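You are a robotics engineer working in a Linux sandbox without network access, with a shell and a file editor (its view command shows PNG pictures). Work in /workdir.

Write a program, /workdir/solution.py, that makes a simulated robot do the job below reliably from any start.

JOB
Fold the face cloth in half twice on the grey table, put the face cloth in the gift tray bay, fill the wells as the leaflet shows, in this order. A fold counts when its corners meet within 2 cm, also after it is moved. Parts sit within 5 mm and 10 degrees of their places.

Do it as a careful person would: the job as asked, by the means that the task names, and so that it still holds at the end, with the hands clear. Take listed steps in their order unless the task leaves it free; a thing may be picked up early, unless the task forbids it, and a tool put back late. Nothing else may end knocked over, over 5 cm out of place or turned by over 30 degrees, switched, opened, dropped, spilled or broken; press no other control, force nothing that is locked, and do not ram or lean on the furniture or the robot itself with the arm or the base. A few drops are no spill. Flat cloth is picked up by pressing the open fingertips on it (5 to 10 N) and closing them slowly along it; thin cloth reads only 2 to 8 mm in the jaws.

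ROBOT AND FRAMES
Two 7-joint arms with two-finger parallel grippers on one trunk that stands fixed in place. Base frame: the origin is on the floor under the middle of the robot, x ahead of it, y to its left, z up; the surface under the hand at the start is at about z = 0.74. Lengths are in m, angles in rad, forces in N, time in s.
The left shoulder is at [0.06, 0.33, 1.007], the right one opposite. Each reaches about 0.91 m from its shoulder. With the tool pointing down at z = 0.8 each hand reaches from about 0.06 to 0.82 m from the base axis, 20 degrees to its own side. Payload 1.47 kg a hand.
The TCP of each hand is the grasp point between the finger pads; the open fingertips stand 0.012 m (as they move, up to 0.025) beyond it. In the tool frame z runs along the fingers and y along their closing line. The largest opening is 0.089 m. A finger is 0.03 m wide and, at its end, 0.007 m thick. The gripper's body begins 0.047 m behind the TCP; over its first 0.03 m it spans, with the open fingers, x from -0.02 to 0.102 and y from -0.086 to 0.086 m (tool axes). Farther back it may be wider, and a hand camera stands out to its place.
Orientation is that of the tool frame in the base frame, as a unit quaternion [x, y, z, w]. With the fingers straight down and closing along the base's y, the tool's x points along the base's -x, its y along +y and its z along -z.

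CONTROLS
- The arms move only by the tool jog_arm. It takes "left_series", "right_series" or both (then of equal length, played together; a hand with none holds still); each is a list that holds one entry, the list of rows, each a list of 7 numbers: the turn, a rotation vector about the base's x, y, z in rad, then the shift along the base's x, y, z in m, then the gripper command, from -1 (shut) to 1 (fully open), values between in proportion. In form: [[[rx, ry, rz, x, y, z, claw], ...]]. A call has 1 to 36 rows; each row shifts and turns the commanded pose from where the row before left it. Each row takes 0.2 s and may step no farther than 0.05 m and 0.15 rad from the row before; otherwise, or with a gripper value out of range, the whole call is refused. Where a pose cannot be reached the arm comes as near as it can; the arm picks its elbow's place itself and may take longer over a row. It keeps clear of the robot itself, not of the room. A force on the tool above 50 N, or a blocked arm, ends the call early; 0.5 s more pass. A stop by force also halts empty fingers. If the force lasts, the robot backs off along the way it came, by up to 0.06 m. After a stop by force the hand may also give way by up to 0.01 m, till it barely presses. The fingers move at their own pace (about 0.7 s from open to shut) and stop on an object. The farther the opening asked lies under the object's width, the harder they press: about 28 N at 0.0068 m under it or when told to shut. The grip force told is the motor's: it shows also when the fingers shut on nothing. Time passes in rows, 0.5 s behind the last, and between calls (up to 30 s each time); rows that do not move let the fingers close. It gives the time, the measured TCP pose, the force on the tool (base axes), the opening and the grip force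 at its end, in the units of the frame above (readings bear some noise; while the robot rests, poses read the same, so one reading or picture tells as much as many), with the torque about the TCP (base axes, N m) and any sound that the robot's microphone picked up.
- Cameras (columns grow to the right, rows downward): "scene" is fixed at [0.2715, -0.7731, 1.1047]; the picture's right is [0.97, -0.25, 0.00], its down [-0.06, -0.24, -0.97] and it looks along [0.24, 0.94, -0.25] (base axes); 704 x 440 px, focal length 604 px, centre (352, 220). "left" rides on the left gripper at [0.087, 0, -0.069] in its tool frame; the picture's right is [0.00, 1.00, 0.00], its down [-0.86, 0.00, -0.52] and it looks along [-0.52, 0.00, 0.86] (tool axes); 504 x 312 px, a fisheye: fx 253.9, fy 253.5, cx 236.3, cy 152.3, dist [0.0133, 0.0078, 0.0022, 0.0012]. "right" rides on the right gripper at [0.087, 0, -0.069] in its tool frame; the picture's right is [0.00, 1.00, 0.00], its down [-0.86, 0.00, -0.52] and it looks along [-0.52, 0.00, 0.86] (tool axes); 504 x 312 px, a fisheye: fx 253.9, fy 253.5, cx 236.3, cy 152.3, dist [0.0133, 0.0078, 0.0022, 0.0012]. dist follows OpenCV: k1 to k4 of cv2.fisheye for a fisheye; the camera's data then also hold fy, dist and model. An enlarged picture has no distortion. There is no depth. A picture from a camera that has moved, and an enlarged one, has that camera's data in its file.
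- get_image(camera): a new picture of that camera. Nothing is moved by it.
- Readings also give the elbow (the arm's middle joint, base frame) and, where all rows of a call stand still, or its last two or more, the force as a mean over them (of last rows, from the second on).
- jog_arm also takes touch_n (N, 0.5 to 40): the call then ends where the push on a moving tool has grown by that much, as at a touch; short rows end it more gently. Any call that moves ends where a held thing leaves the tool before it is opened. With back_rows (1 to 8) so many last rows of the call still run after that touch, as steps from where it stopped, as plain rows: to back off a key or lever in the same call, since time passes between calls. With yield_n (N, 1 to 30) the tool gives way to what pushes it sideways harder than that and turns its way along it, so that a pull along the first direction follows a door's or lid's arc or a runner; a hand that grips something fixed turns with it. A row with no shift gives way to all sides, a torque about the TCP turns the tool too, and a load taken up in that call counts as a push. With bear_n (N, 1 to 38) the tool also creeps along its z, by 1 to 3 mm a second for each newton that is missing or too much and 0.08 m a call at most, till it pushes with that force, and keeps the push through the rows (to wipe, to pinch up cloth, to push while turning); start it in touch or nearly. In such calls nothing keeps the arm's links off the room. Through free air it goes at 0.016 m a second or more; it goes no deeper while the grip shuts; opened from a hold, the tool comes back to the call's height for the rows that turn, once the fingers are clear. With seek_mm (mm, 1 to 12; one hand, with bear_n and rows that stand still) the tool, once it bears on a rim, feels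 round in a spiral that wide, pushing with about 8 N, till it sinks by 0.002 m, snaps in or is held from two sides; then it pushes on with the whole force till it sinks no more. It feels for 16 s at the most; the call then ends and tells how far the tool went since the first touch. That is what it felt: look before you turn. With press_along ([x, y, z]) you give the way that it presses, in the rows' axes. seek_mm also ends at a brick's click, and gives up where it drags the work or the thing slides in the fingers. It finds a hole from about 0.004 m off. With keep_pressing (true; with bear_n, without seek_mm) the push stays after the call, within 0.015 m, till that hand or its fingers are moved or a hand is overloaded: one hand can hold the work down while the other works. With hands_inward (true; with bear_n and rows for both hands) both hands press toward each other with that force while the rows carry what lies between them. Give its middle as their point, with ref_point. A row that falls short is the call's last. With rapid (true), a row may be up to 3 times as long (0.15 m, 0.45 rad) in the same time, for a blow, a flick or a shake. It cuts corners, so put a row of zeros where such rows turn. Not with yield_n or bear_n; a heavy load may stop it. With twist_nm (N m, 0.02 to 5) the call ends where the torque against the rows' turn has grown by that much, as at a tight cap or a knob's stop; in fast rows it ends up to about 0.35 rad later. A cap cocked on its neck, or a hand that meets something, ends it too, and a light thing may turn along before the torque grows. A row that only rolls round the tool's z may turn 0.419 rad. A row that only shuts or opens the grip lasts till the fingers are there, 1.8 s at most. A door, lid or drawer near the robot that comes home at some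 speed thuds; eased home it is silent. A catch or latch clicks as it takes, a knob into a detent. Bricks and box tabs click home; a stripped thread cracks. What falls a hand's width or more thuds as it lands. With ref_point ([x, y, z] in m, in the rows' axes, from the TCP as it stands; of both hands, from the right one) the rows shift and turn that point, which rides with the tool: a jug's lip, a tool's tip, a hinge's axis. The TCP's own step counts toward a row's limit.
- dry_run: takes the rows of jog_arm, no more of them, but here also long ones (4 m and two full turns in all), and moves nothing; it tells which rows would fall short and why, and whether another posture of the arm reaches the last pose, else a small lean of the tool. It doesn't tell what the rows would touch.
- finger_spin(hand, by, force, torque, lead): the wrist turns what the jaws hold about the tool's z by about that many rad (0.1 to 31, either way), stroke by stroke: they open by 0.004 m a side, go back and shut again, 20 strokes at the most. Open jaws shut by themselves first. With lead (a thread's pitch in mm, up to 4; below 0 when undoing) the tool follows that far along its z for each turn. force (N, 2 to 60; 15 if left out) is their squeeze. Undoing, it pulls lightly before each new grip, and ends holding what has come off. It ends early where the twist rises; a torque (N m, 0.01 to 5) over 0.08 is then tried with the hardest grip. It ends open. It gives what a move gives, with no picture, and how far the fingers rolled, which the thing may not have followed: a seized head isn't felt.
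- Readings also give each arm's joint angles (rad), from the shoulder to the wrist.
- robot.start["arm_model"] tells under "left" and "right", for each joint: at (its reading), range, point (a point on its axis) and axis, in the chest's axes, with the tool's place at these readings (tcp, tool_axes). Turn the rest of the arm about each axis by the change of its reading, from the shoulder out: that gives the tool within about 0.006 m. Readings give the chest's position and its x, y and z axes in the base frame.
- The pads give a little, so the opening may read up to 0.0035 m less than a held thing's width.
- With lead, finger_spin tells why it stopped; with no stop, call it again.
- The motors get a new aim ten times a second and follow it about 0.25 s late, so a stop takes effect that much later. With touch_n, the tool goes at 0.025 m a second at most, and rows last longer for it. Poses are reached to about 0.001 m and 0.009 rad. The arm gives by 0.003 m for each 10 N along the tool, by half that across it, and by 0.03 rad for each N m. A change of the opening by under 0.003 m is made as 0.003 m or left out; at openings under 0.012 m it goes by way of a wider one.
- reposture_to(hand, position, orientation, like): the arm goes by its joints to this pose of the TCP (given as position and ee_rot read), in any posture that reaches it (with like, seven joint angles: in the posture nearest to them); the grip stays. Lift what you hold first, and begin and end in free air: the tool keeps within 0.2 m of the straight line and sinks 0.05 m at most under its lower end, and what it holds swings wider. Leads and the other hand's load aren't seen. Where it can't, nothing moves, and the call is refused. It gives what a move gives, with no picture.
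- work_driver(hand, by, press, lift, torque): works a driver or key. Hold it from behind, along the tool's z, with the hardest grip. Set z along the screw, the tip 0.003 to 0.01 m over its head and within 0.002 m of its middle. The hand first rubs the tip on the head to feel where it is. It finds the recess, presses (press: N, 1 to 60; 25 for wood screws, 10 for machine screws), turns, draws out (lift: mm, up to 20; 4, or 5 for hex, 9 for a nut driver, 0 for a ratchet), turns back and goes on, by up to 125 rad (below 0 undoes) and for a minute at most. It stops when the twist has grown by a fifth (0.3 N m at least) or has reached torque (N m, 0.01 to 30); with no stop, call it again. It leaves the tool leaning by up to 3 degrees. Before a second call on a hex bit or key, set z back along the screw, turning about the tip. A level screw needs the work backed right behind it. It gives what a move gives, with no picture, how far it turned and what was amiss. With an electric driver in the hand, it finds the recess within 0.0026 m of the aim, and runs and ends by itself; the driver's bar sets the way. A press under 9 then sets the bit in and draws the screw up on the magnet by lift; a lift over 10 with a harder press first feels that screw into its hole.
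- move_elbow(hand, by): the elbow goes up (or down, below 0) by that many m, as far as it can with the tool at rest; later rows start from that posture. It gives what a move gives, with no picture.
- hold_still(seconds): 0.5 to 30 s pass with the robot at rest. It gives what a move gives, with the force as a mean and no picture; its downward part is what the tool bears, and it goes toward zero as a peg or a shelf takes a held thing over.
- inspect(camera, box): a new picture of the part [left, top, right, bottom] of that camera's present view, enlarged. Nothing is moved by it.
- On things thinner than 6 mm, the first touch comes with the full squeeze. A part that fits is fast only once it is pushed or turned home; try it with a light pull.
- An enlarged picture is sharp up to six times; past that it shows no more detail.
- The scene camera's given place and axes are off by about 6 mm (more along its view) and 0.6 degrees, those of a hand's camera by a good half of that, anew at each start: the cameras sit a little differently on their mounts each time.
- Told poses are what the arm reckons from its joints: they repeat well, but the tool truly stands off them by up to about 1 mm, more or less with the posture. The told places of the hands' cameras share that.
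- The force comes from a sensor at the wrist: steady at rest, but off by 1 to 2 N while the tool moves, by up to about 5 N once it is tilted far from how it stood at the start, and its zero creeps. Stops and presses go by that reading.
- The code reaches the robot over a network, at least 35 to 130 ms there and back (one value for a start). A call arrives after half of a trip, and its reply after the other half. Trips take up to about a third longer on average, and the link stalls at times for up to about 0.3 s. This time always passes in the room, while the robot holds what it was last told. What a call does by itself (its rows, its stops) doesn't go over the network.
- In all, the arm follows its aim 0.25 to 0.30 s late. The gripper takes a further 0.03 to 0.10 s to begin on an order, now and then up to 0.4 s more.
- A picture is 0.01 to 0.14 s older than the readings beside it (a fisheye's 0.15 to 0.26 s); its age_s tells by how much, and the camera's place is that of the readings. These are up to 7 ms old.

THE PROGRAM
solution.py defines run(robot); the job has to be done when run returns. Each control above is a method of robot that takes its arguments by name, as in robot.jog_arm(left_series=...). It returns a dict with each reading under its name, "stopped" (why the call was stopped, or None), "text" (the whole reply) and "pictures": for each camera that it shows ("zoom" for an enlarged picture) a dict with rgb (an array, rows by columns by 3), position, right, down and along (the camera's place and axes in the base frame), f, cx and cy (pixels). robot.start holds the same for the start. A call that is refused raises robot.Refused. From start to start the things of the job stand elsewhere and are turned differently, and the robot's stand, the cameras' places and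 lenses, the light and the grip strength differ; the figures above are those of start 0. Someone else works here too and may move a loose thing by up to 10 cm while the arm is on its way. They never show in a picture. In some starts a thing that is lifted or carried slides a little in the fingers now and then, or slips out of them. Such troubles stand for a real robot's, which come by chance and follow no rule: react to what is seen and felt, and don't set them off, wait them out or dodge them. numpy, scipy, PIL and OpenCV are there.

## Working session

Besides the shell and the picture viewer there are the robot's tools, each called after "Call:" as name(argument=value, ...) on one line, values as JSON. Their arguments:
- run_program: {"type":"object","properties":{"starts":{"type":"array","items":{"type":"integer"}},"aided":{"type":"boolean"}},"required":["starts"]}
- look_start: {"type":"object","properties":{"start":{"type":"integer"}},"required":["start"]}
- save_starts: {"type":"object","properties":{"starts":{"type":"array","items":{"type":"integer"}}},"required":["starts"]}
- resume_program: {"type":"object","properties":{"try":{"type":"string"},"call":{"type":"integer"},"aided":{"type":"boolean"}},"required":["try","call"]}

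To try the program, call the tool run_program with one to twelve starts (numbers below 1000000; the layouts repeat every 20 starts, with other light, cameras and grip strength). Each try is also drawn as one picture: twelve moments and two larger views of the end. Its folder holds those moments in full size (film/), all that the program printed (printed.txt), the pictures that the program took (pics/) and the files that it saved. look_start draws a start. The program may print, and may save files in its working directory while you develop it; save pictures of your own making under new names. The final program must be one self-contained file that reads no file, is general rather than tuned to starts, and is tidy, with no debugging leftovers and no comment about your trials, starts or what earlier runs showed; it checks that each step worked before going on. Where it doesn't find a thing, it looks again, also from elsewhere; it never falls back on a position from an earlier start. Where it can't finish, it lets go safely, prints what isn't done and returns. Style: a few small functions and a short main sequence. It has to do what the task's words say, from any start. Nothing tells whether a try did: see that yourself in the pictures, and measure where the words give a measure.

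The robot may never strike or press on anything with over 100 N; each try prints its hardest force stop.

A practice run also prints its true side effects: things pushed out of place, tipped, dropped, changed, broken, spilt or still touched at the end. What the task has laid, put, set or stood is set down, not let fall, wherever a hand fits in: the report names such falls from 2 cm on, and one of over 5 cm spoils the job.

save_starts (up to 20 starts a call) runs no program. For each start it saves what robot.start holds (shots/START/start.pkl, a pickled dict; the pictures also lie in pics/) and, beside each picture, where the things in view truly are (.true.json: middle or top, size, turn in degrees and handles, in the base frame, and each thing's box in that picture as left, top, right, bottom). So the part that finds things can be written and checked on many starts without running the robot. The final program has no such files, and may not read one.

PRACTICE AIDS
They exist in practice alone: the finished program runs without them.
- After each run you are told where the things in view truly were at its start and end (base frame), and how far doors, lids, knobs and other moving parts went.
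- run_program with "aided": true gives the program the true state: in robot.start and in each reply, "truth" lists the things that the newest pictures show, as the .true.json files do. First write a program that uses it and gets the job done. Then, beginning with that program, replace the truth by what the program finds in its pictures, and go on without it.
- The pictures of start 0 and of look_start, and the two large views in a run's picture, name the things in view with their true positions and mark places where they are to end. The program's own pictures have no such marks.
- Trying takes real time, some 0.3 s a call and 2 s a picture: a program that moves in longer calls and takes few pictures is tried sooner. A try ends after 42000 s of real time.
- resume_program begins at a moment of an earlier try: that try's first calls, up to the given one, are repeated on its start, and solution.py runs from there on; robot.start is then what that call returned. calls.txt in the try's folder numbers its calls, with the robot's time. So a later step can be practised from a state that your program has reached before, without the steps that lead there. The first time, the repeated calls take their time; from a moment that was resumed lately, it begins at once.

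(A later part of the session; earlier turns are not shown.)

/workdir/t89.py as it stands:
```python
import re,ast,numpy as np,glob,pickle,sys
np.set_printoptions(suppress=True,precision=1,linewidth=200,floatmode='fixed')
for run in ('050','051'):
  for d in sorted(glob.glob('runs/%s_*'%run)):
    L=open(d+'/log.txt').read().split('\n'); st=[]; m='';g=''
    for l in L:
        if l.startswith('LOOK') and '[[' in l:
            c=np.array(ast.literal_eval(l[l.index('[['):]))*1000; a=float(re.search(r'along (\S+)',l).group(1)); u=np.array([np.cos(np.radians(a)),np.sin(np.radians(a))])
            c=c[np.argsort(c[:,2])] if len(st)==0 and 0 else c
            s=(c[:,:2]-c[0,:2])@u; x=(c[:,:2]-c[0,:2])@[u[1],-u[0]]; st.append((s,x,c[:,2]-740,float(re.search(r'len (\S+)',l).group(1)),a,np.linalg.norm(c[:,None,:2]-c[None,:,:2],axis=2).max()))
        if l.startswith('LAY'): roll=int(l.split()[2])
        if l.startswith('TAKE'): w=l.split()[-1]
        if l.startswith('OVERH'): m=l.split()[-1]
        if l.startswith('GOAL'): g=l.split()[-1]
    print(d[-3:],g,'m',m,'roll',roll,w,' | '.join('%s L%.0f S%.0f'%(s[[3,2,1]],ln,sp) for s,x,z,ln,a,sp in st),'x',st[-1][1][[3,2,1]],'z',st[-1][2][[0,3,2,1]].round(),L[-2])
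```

Call:
run_program(starts=[341,342,343,344,345,348,350,351,352,353,357,359], aided=true)

```text
start 341: the program ran to its end; ended at 837 s after 583 calls; force stops 0; side effects: none; picture: runs/052_start341/film.png
truly, at the start (base frame, m): face cloth middle [0.66, 0.234, 0.76], its own corners [[0.676, 0.307, 0.743], [0.604, 0.244, 0.743], [0.636, 0.092, 0.743], [0.762, 0.294, 0.744]], 36% lying open; grey table top [0.809, 0.211, 0.74], turned -90.0 degrees; gift tray bay top [0.726, -0.01, 0.744], turned -90.0 degrees; yellow guest soap middle [0.579, 0.034, 0.752], turned 156.0 degrees; orange guest soap middle [0.525, -0.276, 0.752], turned 79.0 degrees; red guest soap middle [0.568, 0.101, 0.752], turned -31.0 degrees; purple guest soap middle [0.497, 0.105, 0.752], turned -23.0 degrees; blue guest soap middle [0.516, -0.14, 0.752], turned 87.0 degrees; green guest soap middle [0.54, -0.045, 0.752], turned -143.0 degrees; bath oil vial middle [0.569, -0.222, 0.774], turned 165.0 degrees; bath oil vial middle [0.47, -0.245, 0.774], turned 148.0 degrees; lip balm stick middle [0.568, -0.128, 0.772], turned 81.0 degrees; lip balm stick middle [0.462, -0.183, 0.772], turned -126.0 degrees; lip balm stick middle [0.463, -0.071, 0.772], turned 82.0 degrees; yellow soap strip middle [0.699, -0.336, 0.747], turned -1.0 degrees; purple soap strip middle [0.699, -0.38, 0.747], turned 0.0 degrees
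truly, at the end (base frame, m): face cloth middle [0.73, -0.005, 0.757], its own corners [[0.789, 0.059, 0.748], [0.783, 0.065, 0.766], [0.786, 0.077, 0.762], [0.787, 0.067, 0.753]], 27% lying open; grey table top [0.809, 0.211, 0.74], turned -90.0 degrees; gift tray bay top [0.726, -0.009, 0.744], turned -90.0 degrees; yellow guest soap middle [0.787, -0.132, 0.756], turned -180.0 degrees; orange guest soap middle [0.727, -0.132, 0.756], turned 57.0 degrees; red guest soap middle [0.666, -0.132, 0.756], turned -1.0 degrees; purple guest soap middle [0.786, -0.187, 0.756], turned -3.0 degrees; blue guest soap middle [0.727, -0.187, 0.756], turned 92.0 degrees; green guest soap middle [0.668, -0.188, 0.756], turned -150.0 degrees; bath oil vial middle [0.8, -0.235, 0.778], turned 168.0 degrees; bath oil vial middle [0.761, -0.236, 0.778], turned 114.0 degrees; lip balm stick middle [0.651, -0.236, 0.776], turned 46.0 degrees; lip balm stick middle [0.686, -0.236, 0.776], turned -134.0 degrees; lip balm stick middle [0.723, -0.236, 0.776], turned 82.0 degrees; gift tray middle [0.727, -0.087, 0.752], turned -90.0 degrees; yellow soap strip middle [0.699, -0.336, 0.747], turned -1.0 degrees

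start 342: the program ran to its end; ended at 845 s after 589 calls; force stops 0; side effects: none; picture: runs/052_start342/film.png
truly, at the start (base frame, m): face cloth middle [0.61, 0.284, 0.76], its own corners [[0.626, 0.357, 0.743], [0.554, 0.294, 0.743], [0.586, 0.143, 0.743], [0.712, 0.344, 0.744]], 36% lying open; grey table top [0.759, 0.261, 0.74], turned -90.0 degrees; gift tray bay top [0.676, 0.041, 0.744], turned -90.0 degrees; yellow guest soap middle [0.409, 0.197, 0.752], turned 153.0 degrees; orange guest soap middle [0.458, 0.011, 0.752], turned 97.0 degrees; red guest soap middle [0.521, 0.134, 0.752], turned 71.0 degrees; purple guest soap middle [0.533, -0.155, 0.752], turned 90.0 degrees; blue guest soap middle [0.467, -0.161, 0.752], turned 133.0 degrees; green guest soap middle [0.528, -0.061, 0.752], turned -51.0 degrees; bath oil vial middle [0.436, 0.096, 0.774], turned -52.0 degrees; bath oil vial middle [0.423, -0.103, 0.774], turned 77.0 degrees; lip balm stick middle [0.435, -0.046, 0.772], turned 33.0 degrees; lip balm stick middle [0.508, -0.003, 0.772], turned -85.0 degrees; lip balm stick middle [0.47, -0.1, 0.772], turned 134.0 degrees; yellow soap strip middle [0.649, -0.286, 0.747], turned -1.0 degrees; purple soap strip middle [0.649, -0.329, 0.747], turned 0.0 degrees
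truly, at the end (base frame, m): face cloth middle [0.676, 0.044, 0.757], its own corners [[0.741, 0.105, 0.748], [0.736, 0.106, 0.767], [0.739, 0.117, 0.763], [0.738, 0.112, 0.756]], 27% lying open; grey table top [0.759, 0.261, 0.74], turned -90.0 degrees; gift tray bay top [0.677, 0.041, 0.744], turned -90.0 degrees; yellow guest soap middle [0.737, -0.082, 0.756], turned 180.0 degrees; orange guest soap middle [0.678, -0.081, 0.756], turned -2.0 degrees; red guest soap middle [0.616, -0.081, 0.756], turned 61.0 degrees; purple guest soap middle [0.738, -0.136, 0.756], turned 90.0 degrees; blue guest soap middle [0.677, -0.137, 0.756], turned -149.0 degrees; green guest soap middle [0.616, -0.136, 0.756], turned -29.0 degrees; bath oil vial middle [0.711, -0.184, 0.778], turned -52.0 degrees; bath oil vial middle [0.75, -0.186, 0.778], turned 76.0 degrees; lip balm stick middle [0.602, -0.186, 0.776], turned 9.0 degrees; lip balm stick middle [0.674, -0.185, 0.776], turned -85.0 degrees; lip balm stick middle [0.638, -0.185, 0.776], turned 134.0 degrees; gift tray middle [0.677, -0.037, 0.752], turned -90.0 degrees; yellow soap strip middle [0.649, -0.286, 0.747], turned -1.0 degrees

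start 343: the program ran to its end; ended at 857 s after 586 calls; force stops 0; side effects: none; picture: runs/052_start343/film.png
truly, at the start (base frame, m): face cloth middle [0.61, 0.384, 0.76], its own corners [[0.626, 0.457, 0.743], [0.554, 0.394, 0.743], [0.586, 0.243, 0.743], [0.712, 0.444, 0.744]], 36% lying open; grey table top [0.759, 0.361, 0.74], turned -90.0 degrees; gift tray bay top [0.676, 0.141, 0.744], turned -90.0 degrees; yellow guest soap middle [0.463, 0.241, 0.752], turned -67.0 degrees; orange guest soap middle [0.444, -0.084, 0.752], turned -134.0 degrees; red guest soap middle [0.509, 0.168, 0.752], turned 169.0 degrees; purple guest soap middle [0.524, 0.06, 0.752], turned 170.0 degrees; blue guest soap middle [0.428, 0.052, 0.752], turned -47.0 degrees; green guest soap middle [0.528, 0.244, 0.752], turned -91.0 degrees; bath oil vial middle [0.411, 0.139, 0.774], turned 178.0 degrees; bath oil vial middle [0.436, -0.019, 0.774], turned 98.0 degrees; lip balm stick middle [0.4, 0.233, 0.772], turned -170.0 degrees; lip balm stick middle [0.442, 0.181, 0.772], turned -96.0 degrees; lip balm stick middle [0.479, -0.017, 0.772], turned 16.0 degrees; yellow soap strip middle [0.649, -0.186, 0.747], turned -1.0 degrees; purple soap strip middle [0.649, -0.229, 0.747], turned 0.0 degrees
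truly, at the end (base frame, m): face cloth middle [0.676, 0.143, 0.757], its own corners [[0.74, 0.206, 0.748], [0.741, 0.204, 0.767], [0.736, 0.218, 0.762], [0.733, 0.213, 0.755]], 26% lying open; grey table top [0.759, 0.361, 0.74], turned -90.0 degrees; gift tray bay top [0.677, 0.141, 0.744], turned -90.0 degrees; yellow guest soap middle [0.737, 0.019, 0.756], turned -93.0 degrees; orange guest soap middle [0.677, 0.019, 0.756], turned -178.0 degrees; red guest soap middle [0.616, 0.019, 0.756], turned 179.0 degrees; purple guest soap middle [0.736, -0.036, 0.756], turned -179.0 degrees; blue guest soap middle [0.677, -0.036, 0.756], turned 149.0 degrees; green guest soap middle [0.618, -0.036, 0.756], turned -153.0 degrees; bath oil vial middle [0.712, -0.085, 0.778], turned 173.0 degrees; bath oil vial middle [0.752, -0.085, 0.778], turned 97.0 degrees; lip balm stick middle [0.469, 0.117, 0.772], turned -171.0 degrees; lip balm stick middle [0.442, 0.181, 0.772], turned -96.0 degrees; lip balm stick middle [0.672, -0.085, 0.776], turned 15.0 degrees; gift tray middle [0.677, 0.064, 0.752], turned -90.0 degrees; yellow soap strip middle [0.649, -0.186, 0.747], turned -1.0 degrees

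start 344: the program ran to its end; ended at 853 s after 618 calls; force stops 0; side effects: none; picture: runs/052_start344/film.png
truly, at the start (base frame, m): face cloth middle [0.51, 0.184, 0.76], its own corners [[0.526, 0.257, 0.743], [0.454, 0.194, 0.743], [0.486, 0.043, 0.743], [0.612, 0.244, 0.744]], 36% lying open; grey table top [0.659, 0.161, 0.74], turned -90.0 degrees; gift tray bay top [0.576, -0.059, 0.744], turned -90.0 degrees; yellow guest soap middle [0.304, 0.12, 0.752], turned 173.0 degrees; orange guest soap middle [0.34, -0.091, 0.752], turned 80.0 degrees; red guest soap middle [0.394, -0.003, 0.752], turned 126.0 degrees; purple guest soap middle [0.425, -0.269, 0.752], turned 109.0 degrees; blue guest soap middle [0.35, -0.251, 0.752], turned -59.0 degrees; green guest soap middle [0.406, -0.13, 0.752], turned -99.0 degrees; bath oil vial middle [0.4, -0.071, 0.774], turned -99.0 degrees; bath oil vial middle [0.326, -0.311, 0.774], turned 28.0 degrees; lip balm stick middle [0.397, -0.183, 0.772], turned 25.0 degrees; lip balm stick middle [0.355, -0.148, 0.772], turned -122.0 degrees; lip balm stick middle [0.45, -0.201, 0.772], turned -94.0 degrees; gift tray middle [0.576, -0.137, 0.752], turned -90.0 degrees; yellow soap strip middle [0.549, -0.386, 0.747], turned -1.0 degrees
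truly, at the end (base frame, m): face cloth middle [0.577, -0.051, 0.756], its own corners [[0.651, 0.009, 0.748], [0.637, 0.004, 0.767], [0.635, 0.02, 0.763], [0.643, 0.018, 0.756]], 27% lying open; grey table top [0.659, 0.161, 0.74], turned -90.0 degrees; gift tray bay top [0.577, -0.059, 0.744], turned -90.0 degrees; yellow guest soap middle [0.639, -0.181, 0.756], turned -177.0 degrees; orange guest soap middle [0.579, -0.183, 0.756], turned 30.0 degrees; red guest soap middle [0.517, -0.182, 0.756], turned -179.0 degrees; purple guest soap middle [0.425, -0.269, 0.752], turned 109.0 degrees; blue guest soap middle [0.58, -0.237, 0.761], turned -84.0 degrees; green guest soap middle [0.519, -0.237, 0.756], turned -150.0 degrees; bath oil vial middle [0.4, -0.071, 0.774], turned -99.0 degrees; bath oil vial middle [0.326, -0.311, 0.774], turned 28.0 degrees; lip balm stick middle [0.397, -0.183, 0.772], turned 25.0 degrees; lip balm stick middle [0.355, -0.148, 0.772], turned -122.0 degrees; lip balm stick middle [0.45, -0.201, 0.772], turned -94.0 degrees; gift tray middle [0.577, -0.137, 0.752], turned -90.0 degrees; yellow soap strip middle [0.549, -0.386, 0.747], turned -1.0 degrees

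start 345: the program ran to its end; ended at 798 s after 515 calls; force stops 0; side effects: none; picture: runs/052_start345/film.png
truly, at the start (base frame, m): face cloth middle [0.66, 0.334, 0.76], its own corners [[0.676, 0.407, 0.743], [0.604, 0.344, 0.743], [0.636, 0.193, 0.743], [0.762, 0.394, 0.744]], 36% lying open; grey table top [0.809, 0.311, 0.74], turned -90.0 degrees; gift tray bay top [0.726, 0.091, 0.744], turned -90.0 degrees; yellow guest soap middle [0.448, 0.199, 0.752], turned -61.0 degrees; orange guest soap middle [0.483, 0.058, 0.752], turned 109.0 degrees; red guest soap middle [0.527, 0.186, 0.752], turned 51.0 degrees; purple guest soap middle [0.5, -0.133, 0.752], turned 105.0 degrees; blue guest soap middle [0.58, 0.029, 0.752], turned -26.0 degrees; green guest soap middle [0.569, -0.047, 0.752], turned -19.0 degrees; bath oil vial middle [0.53, 0.118, 0.774], turned -94.0 degrees; bath oil vial middle [0.505, -0.079, 0.774], turned -17.0 degrees; lip balm stick middle [0.487, 0.116, 0.772], turned -113.0 degrees; lip balm stick middle [0.557, -0.124, 0.772], turned 95.0 degrees; lip balm stick middle [0.505, -0.008, 0.772], turned 20.0 degrees; yellow soap strip middle [0.699, -0.236, 0.747], turned -1.0 degrees; purple soap strip middle [0.699, -0.279, 0.747], turned 0.0 degrees
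truly, at the end (base frame, m): face cloth middle [0.748, 0.1, 0.756], its own corners [[0.818, 0.159, 0.749], [0.812, 0.155, 0.767], [0.812, 0.17, 0.762], [0.814, 0.167, 0.756]], 27% lying open; grey table top [0.809, 0.311, 0.74], turned -90.0 degrees; gift tray bay top [0.746, 0.091, 0.744], turned -91.0 degrees; yellow guest soap middle [0.806, -0.032, 0.756], turned -62.0 degrees; orange guest soap middle [0.746, -0.032, 0.756], turned 58.0 degrees; red guest soap middle [0.685, -0.031, 0.756], turned -1.0 degrees; purple guest soap middle [0.584, 0.092, 0.752], turned 61.0 degrees; blue guest soap middle [0.58, 0.029, 0.752], turned -26.0 degrees; green guest soap middle [0.684, -0.086, 0.756], turned 88.0 degrees; bath oil vial middle [0.53, 0.118, 0.774], turned -94.0 degrees; bath oil vial middle [0.511, 0.171, 0.774], turned -17.0 degrees; lip balm stick middle [0.487, 0.116, 0.772], turned -113.0 degrees; lip balm stick middle [0.575, 0.156, 0.772], turned 95.0 degrees; lip balm stick middle [0.507, 0.232, 0.772], turned 20.0 degrees; gift tray middle [0.745, 0.013, 0.752], turned -91.0 degrees; yellow soap strip middle [0.699, -0.236, 0.747], turned -1.0 degrees

start 348: the program ran to its end; ended at 833 s after 543 calls; force stops 0; side effects: none; picture: runs/052_start348/film.png
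truly, at the start (base frame, m): face cloth middle [0.61, 0.234, 0.76], its own corners [[0.626, 0.307, 0.743], [0.554, 0.244, 0.743], [0.586, 0.093, 0.743], [0.712, 0.294, 0.744]], 36% lying open; grey table top [0.759, 0.211, 0.74], turned -90.0 degrees; gift tray bay top [0.676, -0.009, 0.744], turned -90.0 degrees; yellow guest soap middle [0.492, 0.019, 0.752], turned 163.0 degrees; orange guest soap middle [0.412, -0.001, 0.752], turned 79.0 degrees; red guest soap middle [0.521, 0.103, 0.752], turned 167.0 degrees; purple guest soap middle [0.441, -0.249, 0.752], turned -121.0 degrees; blue guest soap middle [0.433, -0.171, 0.752], turned -123.0 degrees; green guest soap middle [0.484, -0.107, 0.752], turned 81.0 degrees; bath oil vial middle [0.405, 0.172, 0.774], turned -11.0 degrees; bath oil vial middle [0.512, -0.037, 0.774], turned -44.0 degrees; lip balm stick middle [0.521, -0.229, 0.772], turned -156.0 degrees; lip balm stick middle [0.533, -0.104, 0.772], turned 28.0 degrees; lip balm stick middle [0.427, -0.096, 0.772], turned 53.0 degrees; yellow soap strip middle [0.649, -0.336, 0.747], turned -1.0 degrees; gift tray middle [0.676, -0.087, 0.752], turned -90.0 degrees
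truly, at the end (base frame, m): face cloth middle [0.673, -0.002, 0.757], its own corners [[0.739, 0.066, 0.748], [0.738, 0.054, 0.767], [0.733, 0.069, 0.762], [0.73, 0.072, 0.756]], 27% lying open; grey table top [0.759, 0.211, 0.74], turned -90.0 degrees; gift tray bay top [0.678, -0.009, 0.744], turned -90.0 degrees; yellow guest soap middle [0.74, -0.13, 0.756], turned 93.0 degrees; orange guest soap middle [0.678, -0.131, 0.756], turned 177.0 degrees; red guest soap middle [0.62, -0.132, 0.756], turned 88.0 degrees; purple guest soap middle [0.738, -0.185, 0.756], turned 180.0 degrees; blue guest soap middle [0.68, -0.185, 0.756], turned 151.0 degrees; green guest soap middle [0.618, -0.186, 0.756], turned 120.0 degrees; bath oil vial middle [0.422, 0.07, 0.774], turned -11.0 degrees; bath oil vial middle [0.753, -0.234, 0.778], turned -44.0 degrees; lip balm stick middle [0.526, 0.073, 0.772], turned -111.0 degrees; lip balm stick middle [0.533, -0.104, 0.772], turned 28.0 degrees; lip balm stick middle [0.427, -0.096, 0.772], turned 53.0 degrees; gift tray middle [0.679, -0.087, 0.752], turned -90.0 degrees; yellow soap strip middle [0.649, -0.336, 0.747], turned -1.0 degrees

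start 350: the program ran to its end; ended at 825 s after 572 calls; force stops 0; side effects: none; picture: runs/052_start350/film.png
truly, at the start (base frame, m): face cloth middle [0.51, 0.234, 0.76], its own corners [[0.526, 0.307, 0.743], [0.454, 0.244, 0.743], [0.486, 0.093, 0.743], [0.612, 0.294, 0.744]], 36% lying open; grey table top [0.659, 0.211, 0.74], turned -90.0 degrees; gift tray bay top [0.576, -0.009, 0.744], turned -90.0 degrees; yellow guest soap middle [0.422, 0.025, 0.752], turned 76.0 degrees; orange guest soap middle [0.343, 0.006, 0.752], turned -145.0 degrees; red guest soap middle [0.357, 0.084, 0.752], turned 97.0 degrees; purple guest soap middle [0.422, -0.217, 0.752], turned -167.0 degrees; blue guest soap middle [0.359, -0.186, 0.752], turned 91.0 degrees; green guest soap middle [0.365, -0.107, 0.752], turned 85.0 degrees; bath oil vial middle [0.442, 0.105, 0.774], turned 73.0 degrees; bath oil vial middle [0.405, -0.052, 0.774], turned -52.0 degrees; lip balm stick middle [0.307, 0.151, 0.772], turned 24.0 degrees; lip balm stick middle [0.305, -0.262, 0.772], turned 177.0 degrees; lip balm stick middle [0.303, -0.137, 0.772], turned -89.0 degrees; gift tray middle [0.576, -0.087, 0.752], turned -90.0 degrees; yellow soap strip middle [0.549, -0.336, 0.747], turned -1.0 degrees
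truly, at the end (base frame, m): face cloth middle [0.576, -0.005, 0.756], its own corners [[0.643, 0.057, 0.749], [0.639, 0.05, 0.767], [0.639, 0.065, 0.763], [0.641, 0.063, 0.757]], 26% lying open; grey table top [0.659, 0.211, 0.74], turned -90.0 degrees; gift tray bay top [0.576, -0.009, 0.744], turned -90.0 degrees; yellow guest soap middle [0.422, 0.025, 0.752], turned 76.0 degrees; orange guest soap middle [0.343, 0.006, 0.752], turned -145.0 degrees; red guest soap middle [0.516, -0.138, 0.762], turned 95.0 degrees; purple guest soap middle [0.422, -0.217, 0.752], turned -167.0 degrees; blue guest soap middle [0.359, -0.186, 0.752], turned 91.0 degrees; green guest soap middle [0.365, -0.107, 0.752], turned 85.0 degrees; bath oil vial middle [0.318, -0.053, 0.774], turned 73.0 degrees; bath oil vial middle [0.405, -0.052, 0.774], turned -52.0 degrees; lip balm stick middle [0.43, -0.105, 0.772], turned 34.0 degrees; lip balm stick middle [0.305, -0.262, 0.772], turned 177.0 degrees; lip balm stick middle [0.303, -0.137, 0.772], turned -89.0 degrees; gift tray middle [0.576, -0.087, 0.752], turned -90.0 degrees; yellow soap strip middle [0.549, -0.336, 0.747], turned -1.0 degrees

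start 351: the program ran to its end; ended at 635 s after 432 calls; force stops 0; side effects: none; picture: runs/052_start351/film.png
truly, at the start (base frame, m): face cloth middle [0.56, 0.234, 0.76], its own corners [[0.576, 0.307, 0.743], [0.504, 0.244, 0.743], [0.536, 0.093, 0.743], [0.662, 0.294, 0.744]], 36% lying open; grey table top [0.709, 0.211, 0.74], turned -90.0 degrees; gift tray bay top [0.626, -0.009, 0.744], turned -90.0 degrees; yellow guest soap middle [0.476, -0.032, 0.752], turned 1.0 degrees; orange guest soap middle [0.385, 0.022, 0.752], turned 155.0 degrees; red guest soap middle [0.362, 0.19, 0.752], turned -159.0 degrees; purple guest soap middle [0.472, 0.07, 0.752], turned 50.0 degrees; blue guest soap middle [0.411, -0.241, 0.752], turned -146.0 degrees; green guest soap middle [0.41, -0.069, 0.752], turned -4.0 degrees; bath oil vial middle [0.474, -0.231, 0.774], turned -50.0 degrees; bath oil vial middle [0.38, -0.131, 0.774], turned 3.0 degrees; lip balm stick middle [0.484, -0.185, 0.772], turned 3.0 degrees; lip balm stick middle [0.369, -0.178, 0.772], turned 106.0 degrees; lip balm stick middle [0.411, -0.175, 0.772], turned 35.0 degrees; gift tray middle [0.626, -0.087, 0.752], turned -90.0 degrees; yellow soap strip middle [0.599, -0.336, 0.747], turned -1.0 degrees
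truly, at the end (base frame, m): face cloth middle [0.624, -0.011, 0.756], its own corners [[0.693, 0.058, 0.748], [0.69, 0.037, 0.768], [0.686, 0.055, 0.763], [0.687, 0.062, 0.758]], 27% lying open; grey table top [0.709, 0.211, 0.74], turned -90.0 degrees; gift tray bay top [0.626, -0.009, 0.744], turned -90.0 degrees; yellow guest soap middle [0.687, -0.13, 0.756], turned 2.0 degrees; orange guest soap middle [0.626, -0.131, 0.756], turned 16.0 degrees; red guest soap middle [0.565, -0.131, 0.756], turned -150.0 degrees; purple guest soap middle [0.687, -0.187, 0.756], turned 61.0 degrees; blue guest soap middle [0.626, -0.186, 0.756], turned 179.0 degrees; green guest soap middle [0.567, -0.186, 0.756], turned 0.0 degrees; bath oil vial middle [0.7, -0.236, 0.778], turned -84.0 degrees; bath oil vial middle [0.659, -0.235, 0.778], turned 63.0 degrees; lip balm stick middle [0.623, -0.235, 0.776], turned 3.0 degrees; lip balm stick middle [0.55, -0.235, 0.776], turned 106.0 degrees; lip balm stick middle [0.586, -0.236, 0.776], turned 35.0 degrees; gift tray middle [0.626, -0.087, 0.752], turned -90.0 degrees; yellow soap strip middle [0.599, -0.336, 0.747], turned -1.0 degrees

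start 352: the program ran to its end; ended at 817 s after 531 calls; force stops 0; side effects: none; picture: runs/052_start352/film.png
truly, at the start (base frame, m): face cloth middle [0.56, 0.234, 0.76], its own corners [[0.576, 0.307, 0.743], [0.504, 0.244, 0.743], [0.536, 0.093, 0.743], [0.662, 0.294, 0.744]], 36% lying open; grey table top [0.709, 0.211, 0.74], turned -90.0 degrees; gift tray bay top [0.626, -0.009, 0.744], turned -90.0 degrees; yellow guest soap middle [0.473, 0.093, 0.752], turned 48.0 degrees; orange guest soap middle [0.435, -0.038, 0.752], turned 85.0 degrees; red guest soap middle [0.399, 0.079, 0.752], turned 90.0 degrees; purple guest soap middle [0.446, 0.02, 0.752], turned 174.0 degrees; blue guest soap middle [0.392, -0.149, 0.752], turned -87.0 degrees; green guest soap middle [0.478, -0.152, 0.752], turned 115.0 degrees; bath oil vial middle [0.363, -0.008, 0.774], turned 147.0 degrees; bath oil vial middle [0.445, -0.232, 0.774], turned -108.0 degrees; lip balm stick middle [0.351, 0.077, 0.772], turned -33.0 degrees; lip balm stick middle [0.378, -0.235, 0.772], turned -155.0 degrees; lip balm stick middle [0.362, -0.101, 0.772], turned 166.0 degrees; yellow soap strip middle [0.599, -0.336, 0.747], turned -1.0 degrees; purple soap strip middle [0.599, -0.38, 0.747], turned 0.0 degrees
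truly, at the end (base frame, m): face cloth middle [0.627, -0.004, 0.756], its own corners [[0.694, 0.057, 0.748], [0.689, 0.052, 0.767], [0.693, 0.066, 0.763], [0.694, 0.062, 0.757]], 25% lying open; grey table top [0.709, 0.211, 0.74], turned -90.0 degrees; gift tray bay top [0.627, -0.009, 0.744], turned -90.0 degrees; yellow guest soap middle [0.688, -0.13, 0.756], turned 60.0 degrees; orange guest soap middle [0.627, -0.13, 0.756], turned 169.0 degrees; red guest soap middle [0.569, -0.132, 0.756], turned -121.0 degrees; purple guest soap middle [0.689, -0.186, 0.756], turned 179.0 degrees; blue guest soap middle [0.628, -0.187, 0.756], turned -63.0 degrees; green guest soap middle [0.569, -0.187, 0.756], turned 89.0 degrees; bath oil vial middle [0.704, -0.234, 0.778], turned 147.0 degrees; bath oil vial middle [0.663, -0.235, 0.778], turned -94.0 degrees; lip balm stick middle [0.625, -0.235, 0.776], turned 172.0 degrees; lip balm stick middle [0.381, 0.047, 0.772], turned -164.0 degrees; lip balm stick middle [0.362, -0.101, 0.772], turned 166.0 degrees; gift tray middle [0.628, -0.086, 0.752], turned -90.0 degrees; yellow soap strip middle [0.599, -0.336, 0.747], turned -1.0 degrees

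start 353: the program ran to its end; ended at 631 s after 435 calls; force stops 0; side effects: none; picture: runs/052_start353/film.png
truly, at the start (base frame, m): face cloth middle [0.56, 0.284, 0.76], its own corners [[0.576, 0.357, 0.743], [0.504, 0.294, 0.743], [0.536, 0.143, 0.743], [0.662, 0.344, 0.744]], 36% lying open; grey table top [0.709, 0.261, 0.74], turned -90.0 degrees; gift tray bay top [0.626, 0.041, 0.744], turned -90.0 degrees; yellow guest soap middle [0.483, 0.075, 0.752], turned 84.0 degrees; orange guest soap middle [0.363, 0.208, 0.752], turned -110.0 degrees; red guest soap middle [0.48, 0.154, 0.752], turned -177.0 degrees; purple guest soap middle [0.471, -0.188, 0.752], turned 85.0 degrees; blue guest soap middle [0.372, -0.054, 0.752], turned 46.0 degrees; green guest soap middle [0.439, -0.129, 0.752], turned -6.0 degrees; bath oil vial middle [0.416, 0.051, 0.774], turned 6.0 degrees; bath oil vial middle [0.491, -0.106, 0.774], turned -74.0 degrees; lip balm stick middle [0.498, -0.02, 0.772], turned -96.0 degrees; lip balm stick middle [0.365, 0.124, 0.772], turned -110.0 degrees; lip balm stick middle [0.383, -0.128, 0.772], turned -68.0 degrees; gift tray middle [0.626, -0.037, 0.752], turned -90.0 degrees; yellow soap strip middle [0.599, -0.286, 0.747], turned -1.0 degrees
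truly, at the end (base frame, m): face cloth middle [0.625, 0.049, 0.756], its own corners [[0.696, 0.108, 0.749], [0.688, 0.104, 0.767], [0.686, 0.119, 0.763], [0.687, 0.118, 0.757]], 26% lying open; grey table top [0.709, 0.261, 0.74], turned -90.0 degrees; gift tray bay top [0.627, 0.041, 0.744], turned -90.0 degrees; yellow guest soap middle [0.688, -0.081, 0.756], turned 89.0 degrees; orange guest soap middle [0.628, -0.081, 0.756], turned -118.0 degrees; red guest soap middle [0.567, -0.081, 0.756], turned 148.0 degrees; purple guest soap middle [0.687, -0.136, 0.756], turned 90.0 degrees; blue guest soap middle [0.627, -0.136, 0.756], turned 58.0 degrees; green guest soap middle [0.566, -0.137, 0.756], turned 5.0 degrees; bath oil vial middle [0.66, -0.185, 0.778], turned 5.0 degrees; bath oil vial middle [0.701, -0.185, 0.778], turned -75.0 degrees; lip balm stick middle [0.623, -0.185, 0.776], turned -96.0 degrees; lip balm stick middle [0.55, -0.185, 0.776], turned -110.0 degrees; lip balm stick middle [0.587, -0.185, 0.776], turned -68.0 degrees; gift tray middle [0.627, -0.036, 0.752], turned -90.0 degrees; yellow soap strip middle [0.599, -0.286, 0.747], turned -1.0 degrees

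start 357: the program ran to its end; ended at 760 s after 522 calls; force stops 0; side effects: none; picture: runs/052_start357/film.png
truly, at the start (base frame, m): face cloth middle [0.56, 0.284, 0.76], its own corners [[0.576, 0.357, 0.743], [0.504, 0.294, 0.743], [0.536, 0.143, 0.743], [0.662, 0.344, 0.744]], 36% lying open; grey table top [0.709, 0.261, 0.74], turned -90.0 degrees; gift tray bay top [0.626, 0.041, 0.744], turned -90.0 degrees; yellow guest soap middle [0.457, 0.049, 0.752], turned -14.0 degrees; orange guest soap middle [0.399, -0.017, 0.752], turned 73.0 degrees; red guest soap middle [0.456, 0.125, 0.752], turned -89.0 degrees; purple guest soap middle [0.479, -0.157, 0.752], turned 81.0 degrees; blue guest soap middle [0.414, -0.154, 0.752], turned -7.0 degrees; green guest soap middle [0.462, -0.073, 0.752], turned 99.0 degrees; bath oil vial middle [0.359, 0.206, 0.774], turned 57.0 degrees; bath oil vial middle [0.461, -0.006, 0.774], turned -83.0 degrees; lip balm stick middle [0.347, 0.019, 0.772], turned -81.0 degrees; lip balm stick middle [0.387, -0.072, 0.772], turned -65.0 degrees; lip balm stick middle [0.401, 0.093, 0.772], turned 159.0 degrees; yellow soap strip middle [0.599, -0.286, 0.747], turned -1.0 degrees; gift tray middle [0.626, -0.037, 0.752], turned -90.0 degrees
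truly, at the end (base frame, m): face cloth middle [0.626, 0.044, 0.757], its own corners [[0.692, 0.103, 0.748], [0.687, 0.107, 0.767], [0.689, 0.118, 0.762], [0.688, 0.111, 0.755]], 27% lying open; grey table top [0.709, 0.261, 0.74], turned -90.0 degrees; gift tray bay top [0.626, 0.041, 0.744], turned -90.0 degrees; yellow guest soap middle [0.686, -0.081, 0.756], turned 31.0 degrees; orange guest soap middle [0.627, -0.081, 0.756], turned -121.0 degrees; red guest soap middle [0.567, -0.082, 0.756], turned -89.0 degrees; purple guest soap middle [0.686, -0.137, 0.756], turned 92.0 degrees; blue guest soap middle [0.627, -0.136, 0.756], turned 28.0 degrees; green guest soap middle [0.567, -0.138, 0.756], turned 59.0 degrees; bath oil vial middle [0.661, -0.185, 0.778], turned 51.0 degrees; bath oil vial middle [0.701, -0.185, 0.778], turned -83.0 degrees; lip balm stick middle [0.623, -0.186, 0.776], turned -81.0 degrees; lip balm stick middle [0.551, -0.186, 0.776], turned -139.0 degrees; lip balm stick middle [0.586, -0.186, 0.776], turned 159.0 degrees; gift tray middle [0.626, -0.037, 0.752], turned -90.0 degrees; yellow soap strip middle [0.599, -0.286, 0.747], turned -1.0 degrees

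start 359: the program ran to its end; ended at 617 s after 427 calls; force stops 0; side effects: none; picture: runs/052_start359/film.png
truly, at the start (base frame, m): face cloth middle [0.56, 0.334, 0.76], its own corners [[0.576, 0.407, 0.743], [0.504, 0.344, 0.743], [0.536, 0.192, 0.743], [0.662, 0.394, 0.744]], 36% lying open; grey table top [0.709, 0.311, 0.74], turned -90.0 degrees; gift tray bay top [0.626, 0.09, 0.744], turned -90.0 degrees; yellow guest soap middle [0.464, 0.094, 0.752], turned 76.0 degrees; orange guest soap middle [0.403, 0.067, 0.752], turned 85.0 degrees; red guest soap middle [0.362, 0.191, 0.752], turned -151.0 degrees; purple guest soap middle [0.487, -0.084, 0.752], turned 104.0 degrees; blue guest soap middle [0.343, -0.005, 0.752], turned 61.0 degrees; green guest soap middle [0.427, -0.013, 0.752], turned 97.0 degrees; bath oil vial middle [0.379, 0.122, 0.774], turned 147.0 degrees; bath oil vial middle [0.364, -0.104, 0.774], turned 82.0 degrees; lip balm stick middle [0.451, 0.15, 0.772], turned -87.0 degrees; lip balm stick middle [0.476, 0.302, 0.772], turned -79.0 degrees; lip balm stick middle [0.458, 0.202, 0.772], turned -67.0 degrees; gift tray middle [0.626, 0.013, 0.752], turned -90.0 degrees; yellow soap strip middle [0.599, -0.236, 0.747], turned -1.0 degrees
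truly, at the end (base frame, m): face cloth middle [0.627, 0.098, 0.756], its own corners [[0.693, 0.158, 0.748], [0.689, 0.155, 0.767], [0.689, 0.172, 0.762], [0.689, 0.165, 0.756]], 26% lying open; grey table top [0.709, 0.311, 0.74], turned -90.0 degrees; gift tray bay top [0.627, 0.091, 0.744], turned -90.0 degrees; yellow guest soap middle [0.686, -0.031, 0.756], turned 123.0 degrees; orange guest soap middle [0.626, -0.031, 0.756], turned 151.0 degrees; red guest soap middle [0.566, -0.031, 0.756], turned -114.0 degrees; purple guest soap middle [0.688, -0.086, 0.756], turned 119.0 degrees; blue guest soap middle [0.626, -0.087, 0.756], turned 62.0 degrees; green guest soap middle [0.568, -0.086, 0.756], turned 62.0 degrees; bath oil vial middle [0.661, -0.136, 0.778], turned 147.0 degrees; bath oil vial middle [0.701, -0.137, 0.778], turned 82.0 degrees; lip balm stick middle [0.552, -0.135, 0.776], turned -86.0 degrees; lip balm stick middle [0.623, -0.135, 0.776], turned -129.0 degrees; lip balm stick middle [0.587, -0.136, 0.776], turned -68.0 degrees; gift tray middle [0.627, 0.013, 0.752], turned -90.0 degrees; yellow soap strip middle [0.599, -0.236, 0.747], turned -1.0 degrees
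```

```bash
cd /workdir; sed -i "s/for run in ('050','051')/for run in sys.argv[1:]/; s/if l.startswith('LAY'): roll=int(l.split()\[2\])/if l.startswith('LAY'): roll+=' '+l.split()[2]/; s/m='';g=''/m='';g='';roll=''/; s/m=l.split()\[-1\]/m+=' '+l.split()[-1]/" t89.py; python3 t89.py 052; for d in runs/052_*; do echo "$d drops $(grep -c ^DROP $d/log.txt) lost $(grep -c ^LOST $d/log.txt) gripNone $(grep -c 'grip None' $d/log.txt) strays $(grep -c 'does not stand' $d/log.txt) cap $(grep -c CAP $d/log.txt) looks $(grep -c ^LOOK $d/log.txt)"; grep PRINT $d/log.txt | grep -v 'does not stand\|slipped out'; done
```

```text
341 0.084 m  22.0 roll  20 w10.7 [ 4.3 20.1 14.5] L148 S20 | [ 4.9 21.0 15.9] L147 S21 | [ 8.1 17.1  6.7] L152 S17 x [ 0.1  0.3 -5.2] z [ 8.0 13.0 22.0 26.0] REAL 3135
342 0.084 m  21.0 roll  20 w11.2 [ 7.4 19.2 14.6] L148 S19 | [ 7.9 20.0 15.9] L147 S20 | [ 7.1 12.0  0.1] L150 S13 x [-2.8 -0.7 -5.0] z [ 8.0 16.0 23.0 27.0] REAL 3107
343 0.084 m  25.0 19.0 roll  20 50 w11.1 [ 6.2 24.1 15.1] L152 S24 | [ 5.8 24.0 15.9] L150 S24 | [10.9 17.0  5.0] L148 S17 | [10.8 18.9  8.0] L147 S19 | [ 8.3 13.1 -1.0] L153 S15 x [-7.7 -3.6  1.0] z [ 8.0 15.0 22.0 27.0] REAL 3312
344 0.084 m  25.0 19.0 roll  20 20 w11.6 [ 7.6 24.4 17.8] L149 S25 | [ 7.9 24.9 18.8] L148 S25 | [10.2 15.3  3.3] L146 S17 | [12.8 19.7  7.7] L145 S22 | [ 8.9 10.8 -5.1] L150 S19 x [ -7.1 -15.1 -12.9] z [ 8.0 16.0 23.0 27.0] REAL 3312
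345 0.088 m  27.0 22.0 roll  20 35 w10.3 [ 7.2 24.0 20.2] L151 S24 | [ 7.9 25.0 20.9] L149 S25 | [10.0 20.0  9.0] L149 S20 | [10.9 21.9 10.9] L147 S22 | [ 7.1 11.1 -4.9] L150 S16 x [-3.9 -4.8 -6.1] z [ 9.0 16.0 22.0 27.0] REAL 3313
348 0.084 m  24.0 12.0 roll  20 35 w11.8 [ 4.4 22.1 15.2] L151 S22 | [ 4.8 23.0 15.9] L150 S23 | [ 8.2 11.0 -2.0] L146 S13 | [ 8.8 13.0  0.0] L147 S13 | [  7.4   4.2 -11.0] L150 S20 x [-8.6 -4.8 -0.5] z [ 8.0 16.0 22.0 27.0] REAL 3319
350 0.084 m  31.0 20.0 roll  20 20 w11.8 [ 6.3 29.4 20.5] L155 S30 | [ 7.9 29.9 21.9] L153 S30 | [ 8.0 17.0  4.1] L148 S17 | [ 9.0 19.0  4.9] L147 S19 | [ 6.0  9.1 -6.9] L149 S16 x [-1.9 -3.9 -4.1] z [ 9.0 17.0 23.0 27.0] REAL 3319
351 0.084 m  25.0 14.0 roll  20 35 w12.9 [ 5.4 23.2 14.4] L152 S23 | [ 6.9 25.0 15.9] L150 S25 | [ 9.4 10.4 -3.8] L146 S14 | [11.7 14.7  1.8] L144 S17 | [  3.9  -3.1 -20.0] L153 S24 | [  3.9  -3.1 -21.0] L154 S25 x [-5.1 -6.0 -1.7] z [ 8.0 18.0 23.0 28.0] REAL 2824
352 0.088 m  33.0 21.0 roll  20 20 w10.8 [ 5.6 29.5 19.8] L155 S30 | [ 6.9 29.9 20.9] L154 S30 | [ 7.0 20.0  7.1] L148 S20 | [ 7.0 20.0  8.9] L146 S20 | [ 5.0  9.0 -5.1] L150 S15 x [-0.0 -1.1 -6.0] z [ 8.0 17.0 23.0 27.0] REAL 3313
353 0.084 m  24.0 13.0 roll  20 50 w10.7 [ 5.4 23.1 17.4] L151 S23 | [ 5.8 24.0 18.8] L150 S24 | [ 9.1 11.1 -1.9] L145 S13 | [10.8 13.8  1.8] L144 S15 | [10.0 11.0 -4.0] L150 S16 x [-10.0 -11.0  -8.0] z [ 9.0 17.0 23.0 27.0] REAL 2721
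357 0.084 m  22.0 roll  20 w10.7 [ 6.3 20.1 15.3] L149 S20 | [ 6.9 22.0 17.9] L148 S22 | [ 8.1 15.1  4.1] L151 S15 x [-2.7 -2.5 -3.9] z [ 8.0 15.0 22.0 27.0] REAL 2869
359 0.084 m  25.0 23.0 roll  20 20 w10.8 [ 3.2 22.1 13.1] L152 S22 | [ 5.9 24.0 15.9] L150 S24 | [ 7.2 21.1  7.2] L149 S21 | [ 8.9 22.9  8.9] L148 S23 | [ 7.1 14.1 -2.9] L152 S17 x [-3.8 -3.6 -4.1] z [ 8.0 16.0 22.0 27.0] REAL 2725
runs/052_start341 drops 1 lost 1 gripNone 0 strays 2 cap 0 looks 7
runs/052_start342 drops 2 lost 2 gripNone 0 strays 2 cap 0 looks 7
runs/052_start343 drops 2 lost 0 gripNone 9 strays 2 cap 1 looks 9
runs/052_start344 drops 2 lost 0 gripNone 15 strays 3 cap 1 looks 9
runs/052_start345 drops 2 lost 0 gripNone 4 strays 2 cap 1 looks 9
runs/052_start348 drops 2 lost 0 gripNone 3 strays 2 cap 1 looks 9
runs/052_start350 drops 1 lost 0 gripNone 19 strays 3 cap 1 looks 9
runs/052_start351 drops 1 lost 0 gripNone 0 strays 0 cap 0 looks 10
runs/052_start352 drops 2 lost 0 gripNone 0 strays 2 cap 1 looks 9
runs/052_start353 drops 1 lost 0 gripNone 0 strays 0 cap 0 looks 9
runs/052_start357 drops 1 lost 0 gripNone 0 strays 1 cap 0 looks 7
runs/052_start359 drops 1 lost 0 gripNone 0 strays 0 cap 0 looks 9
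```

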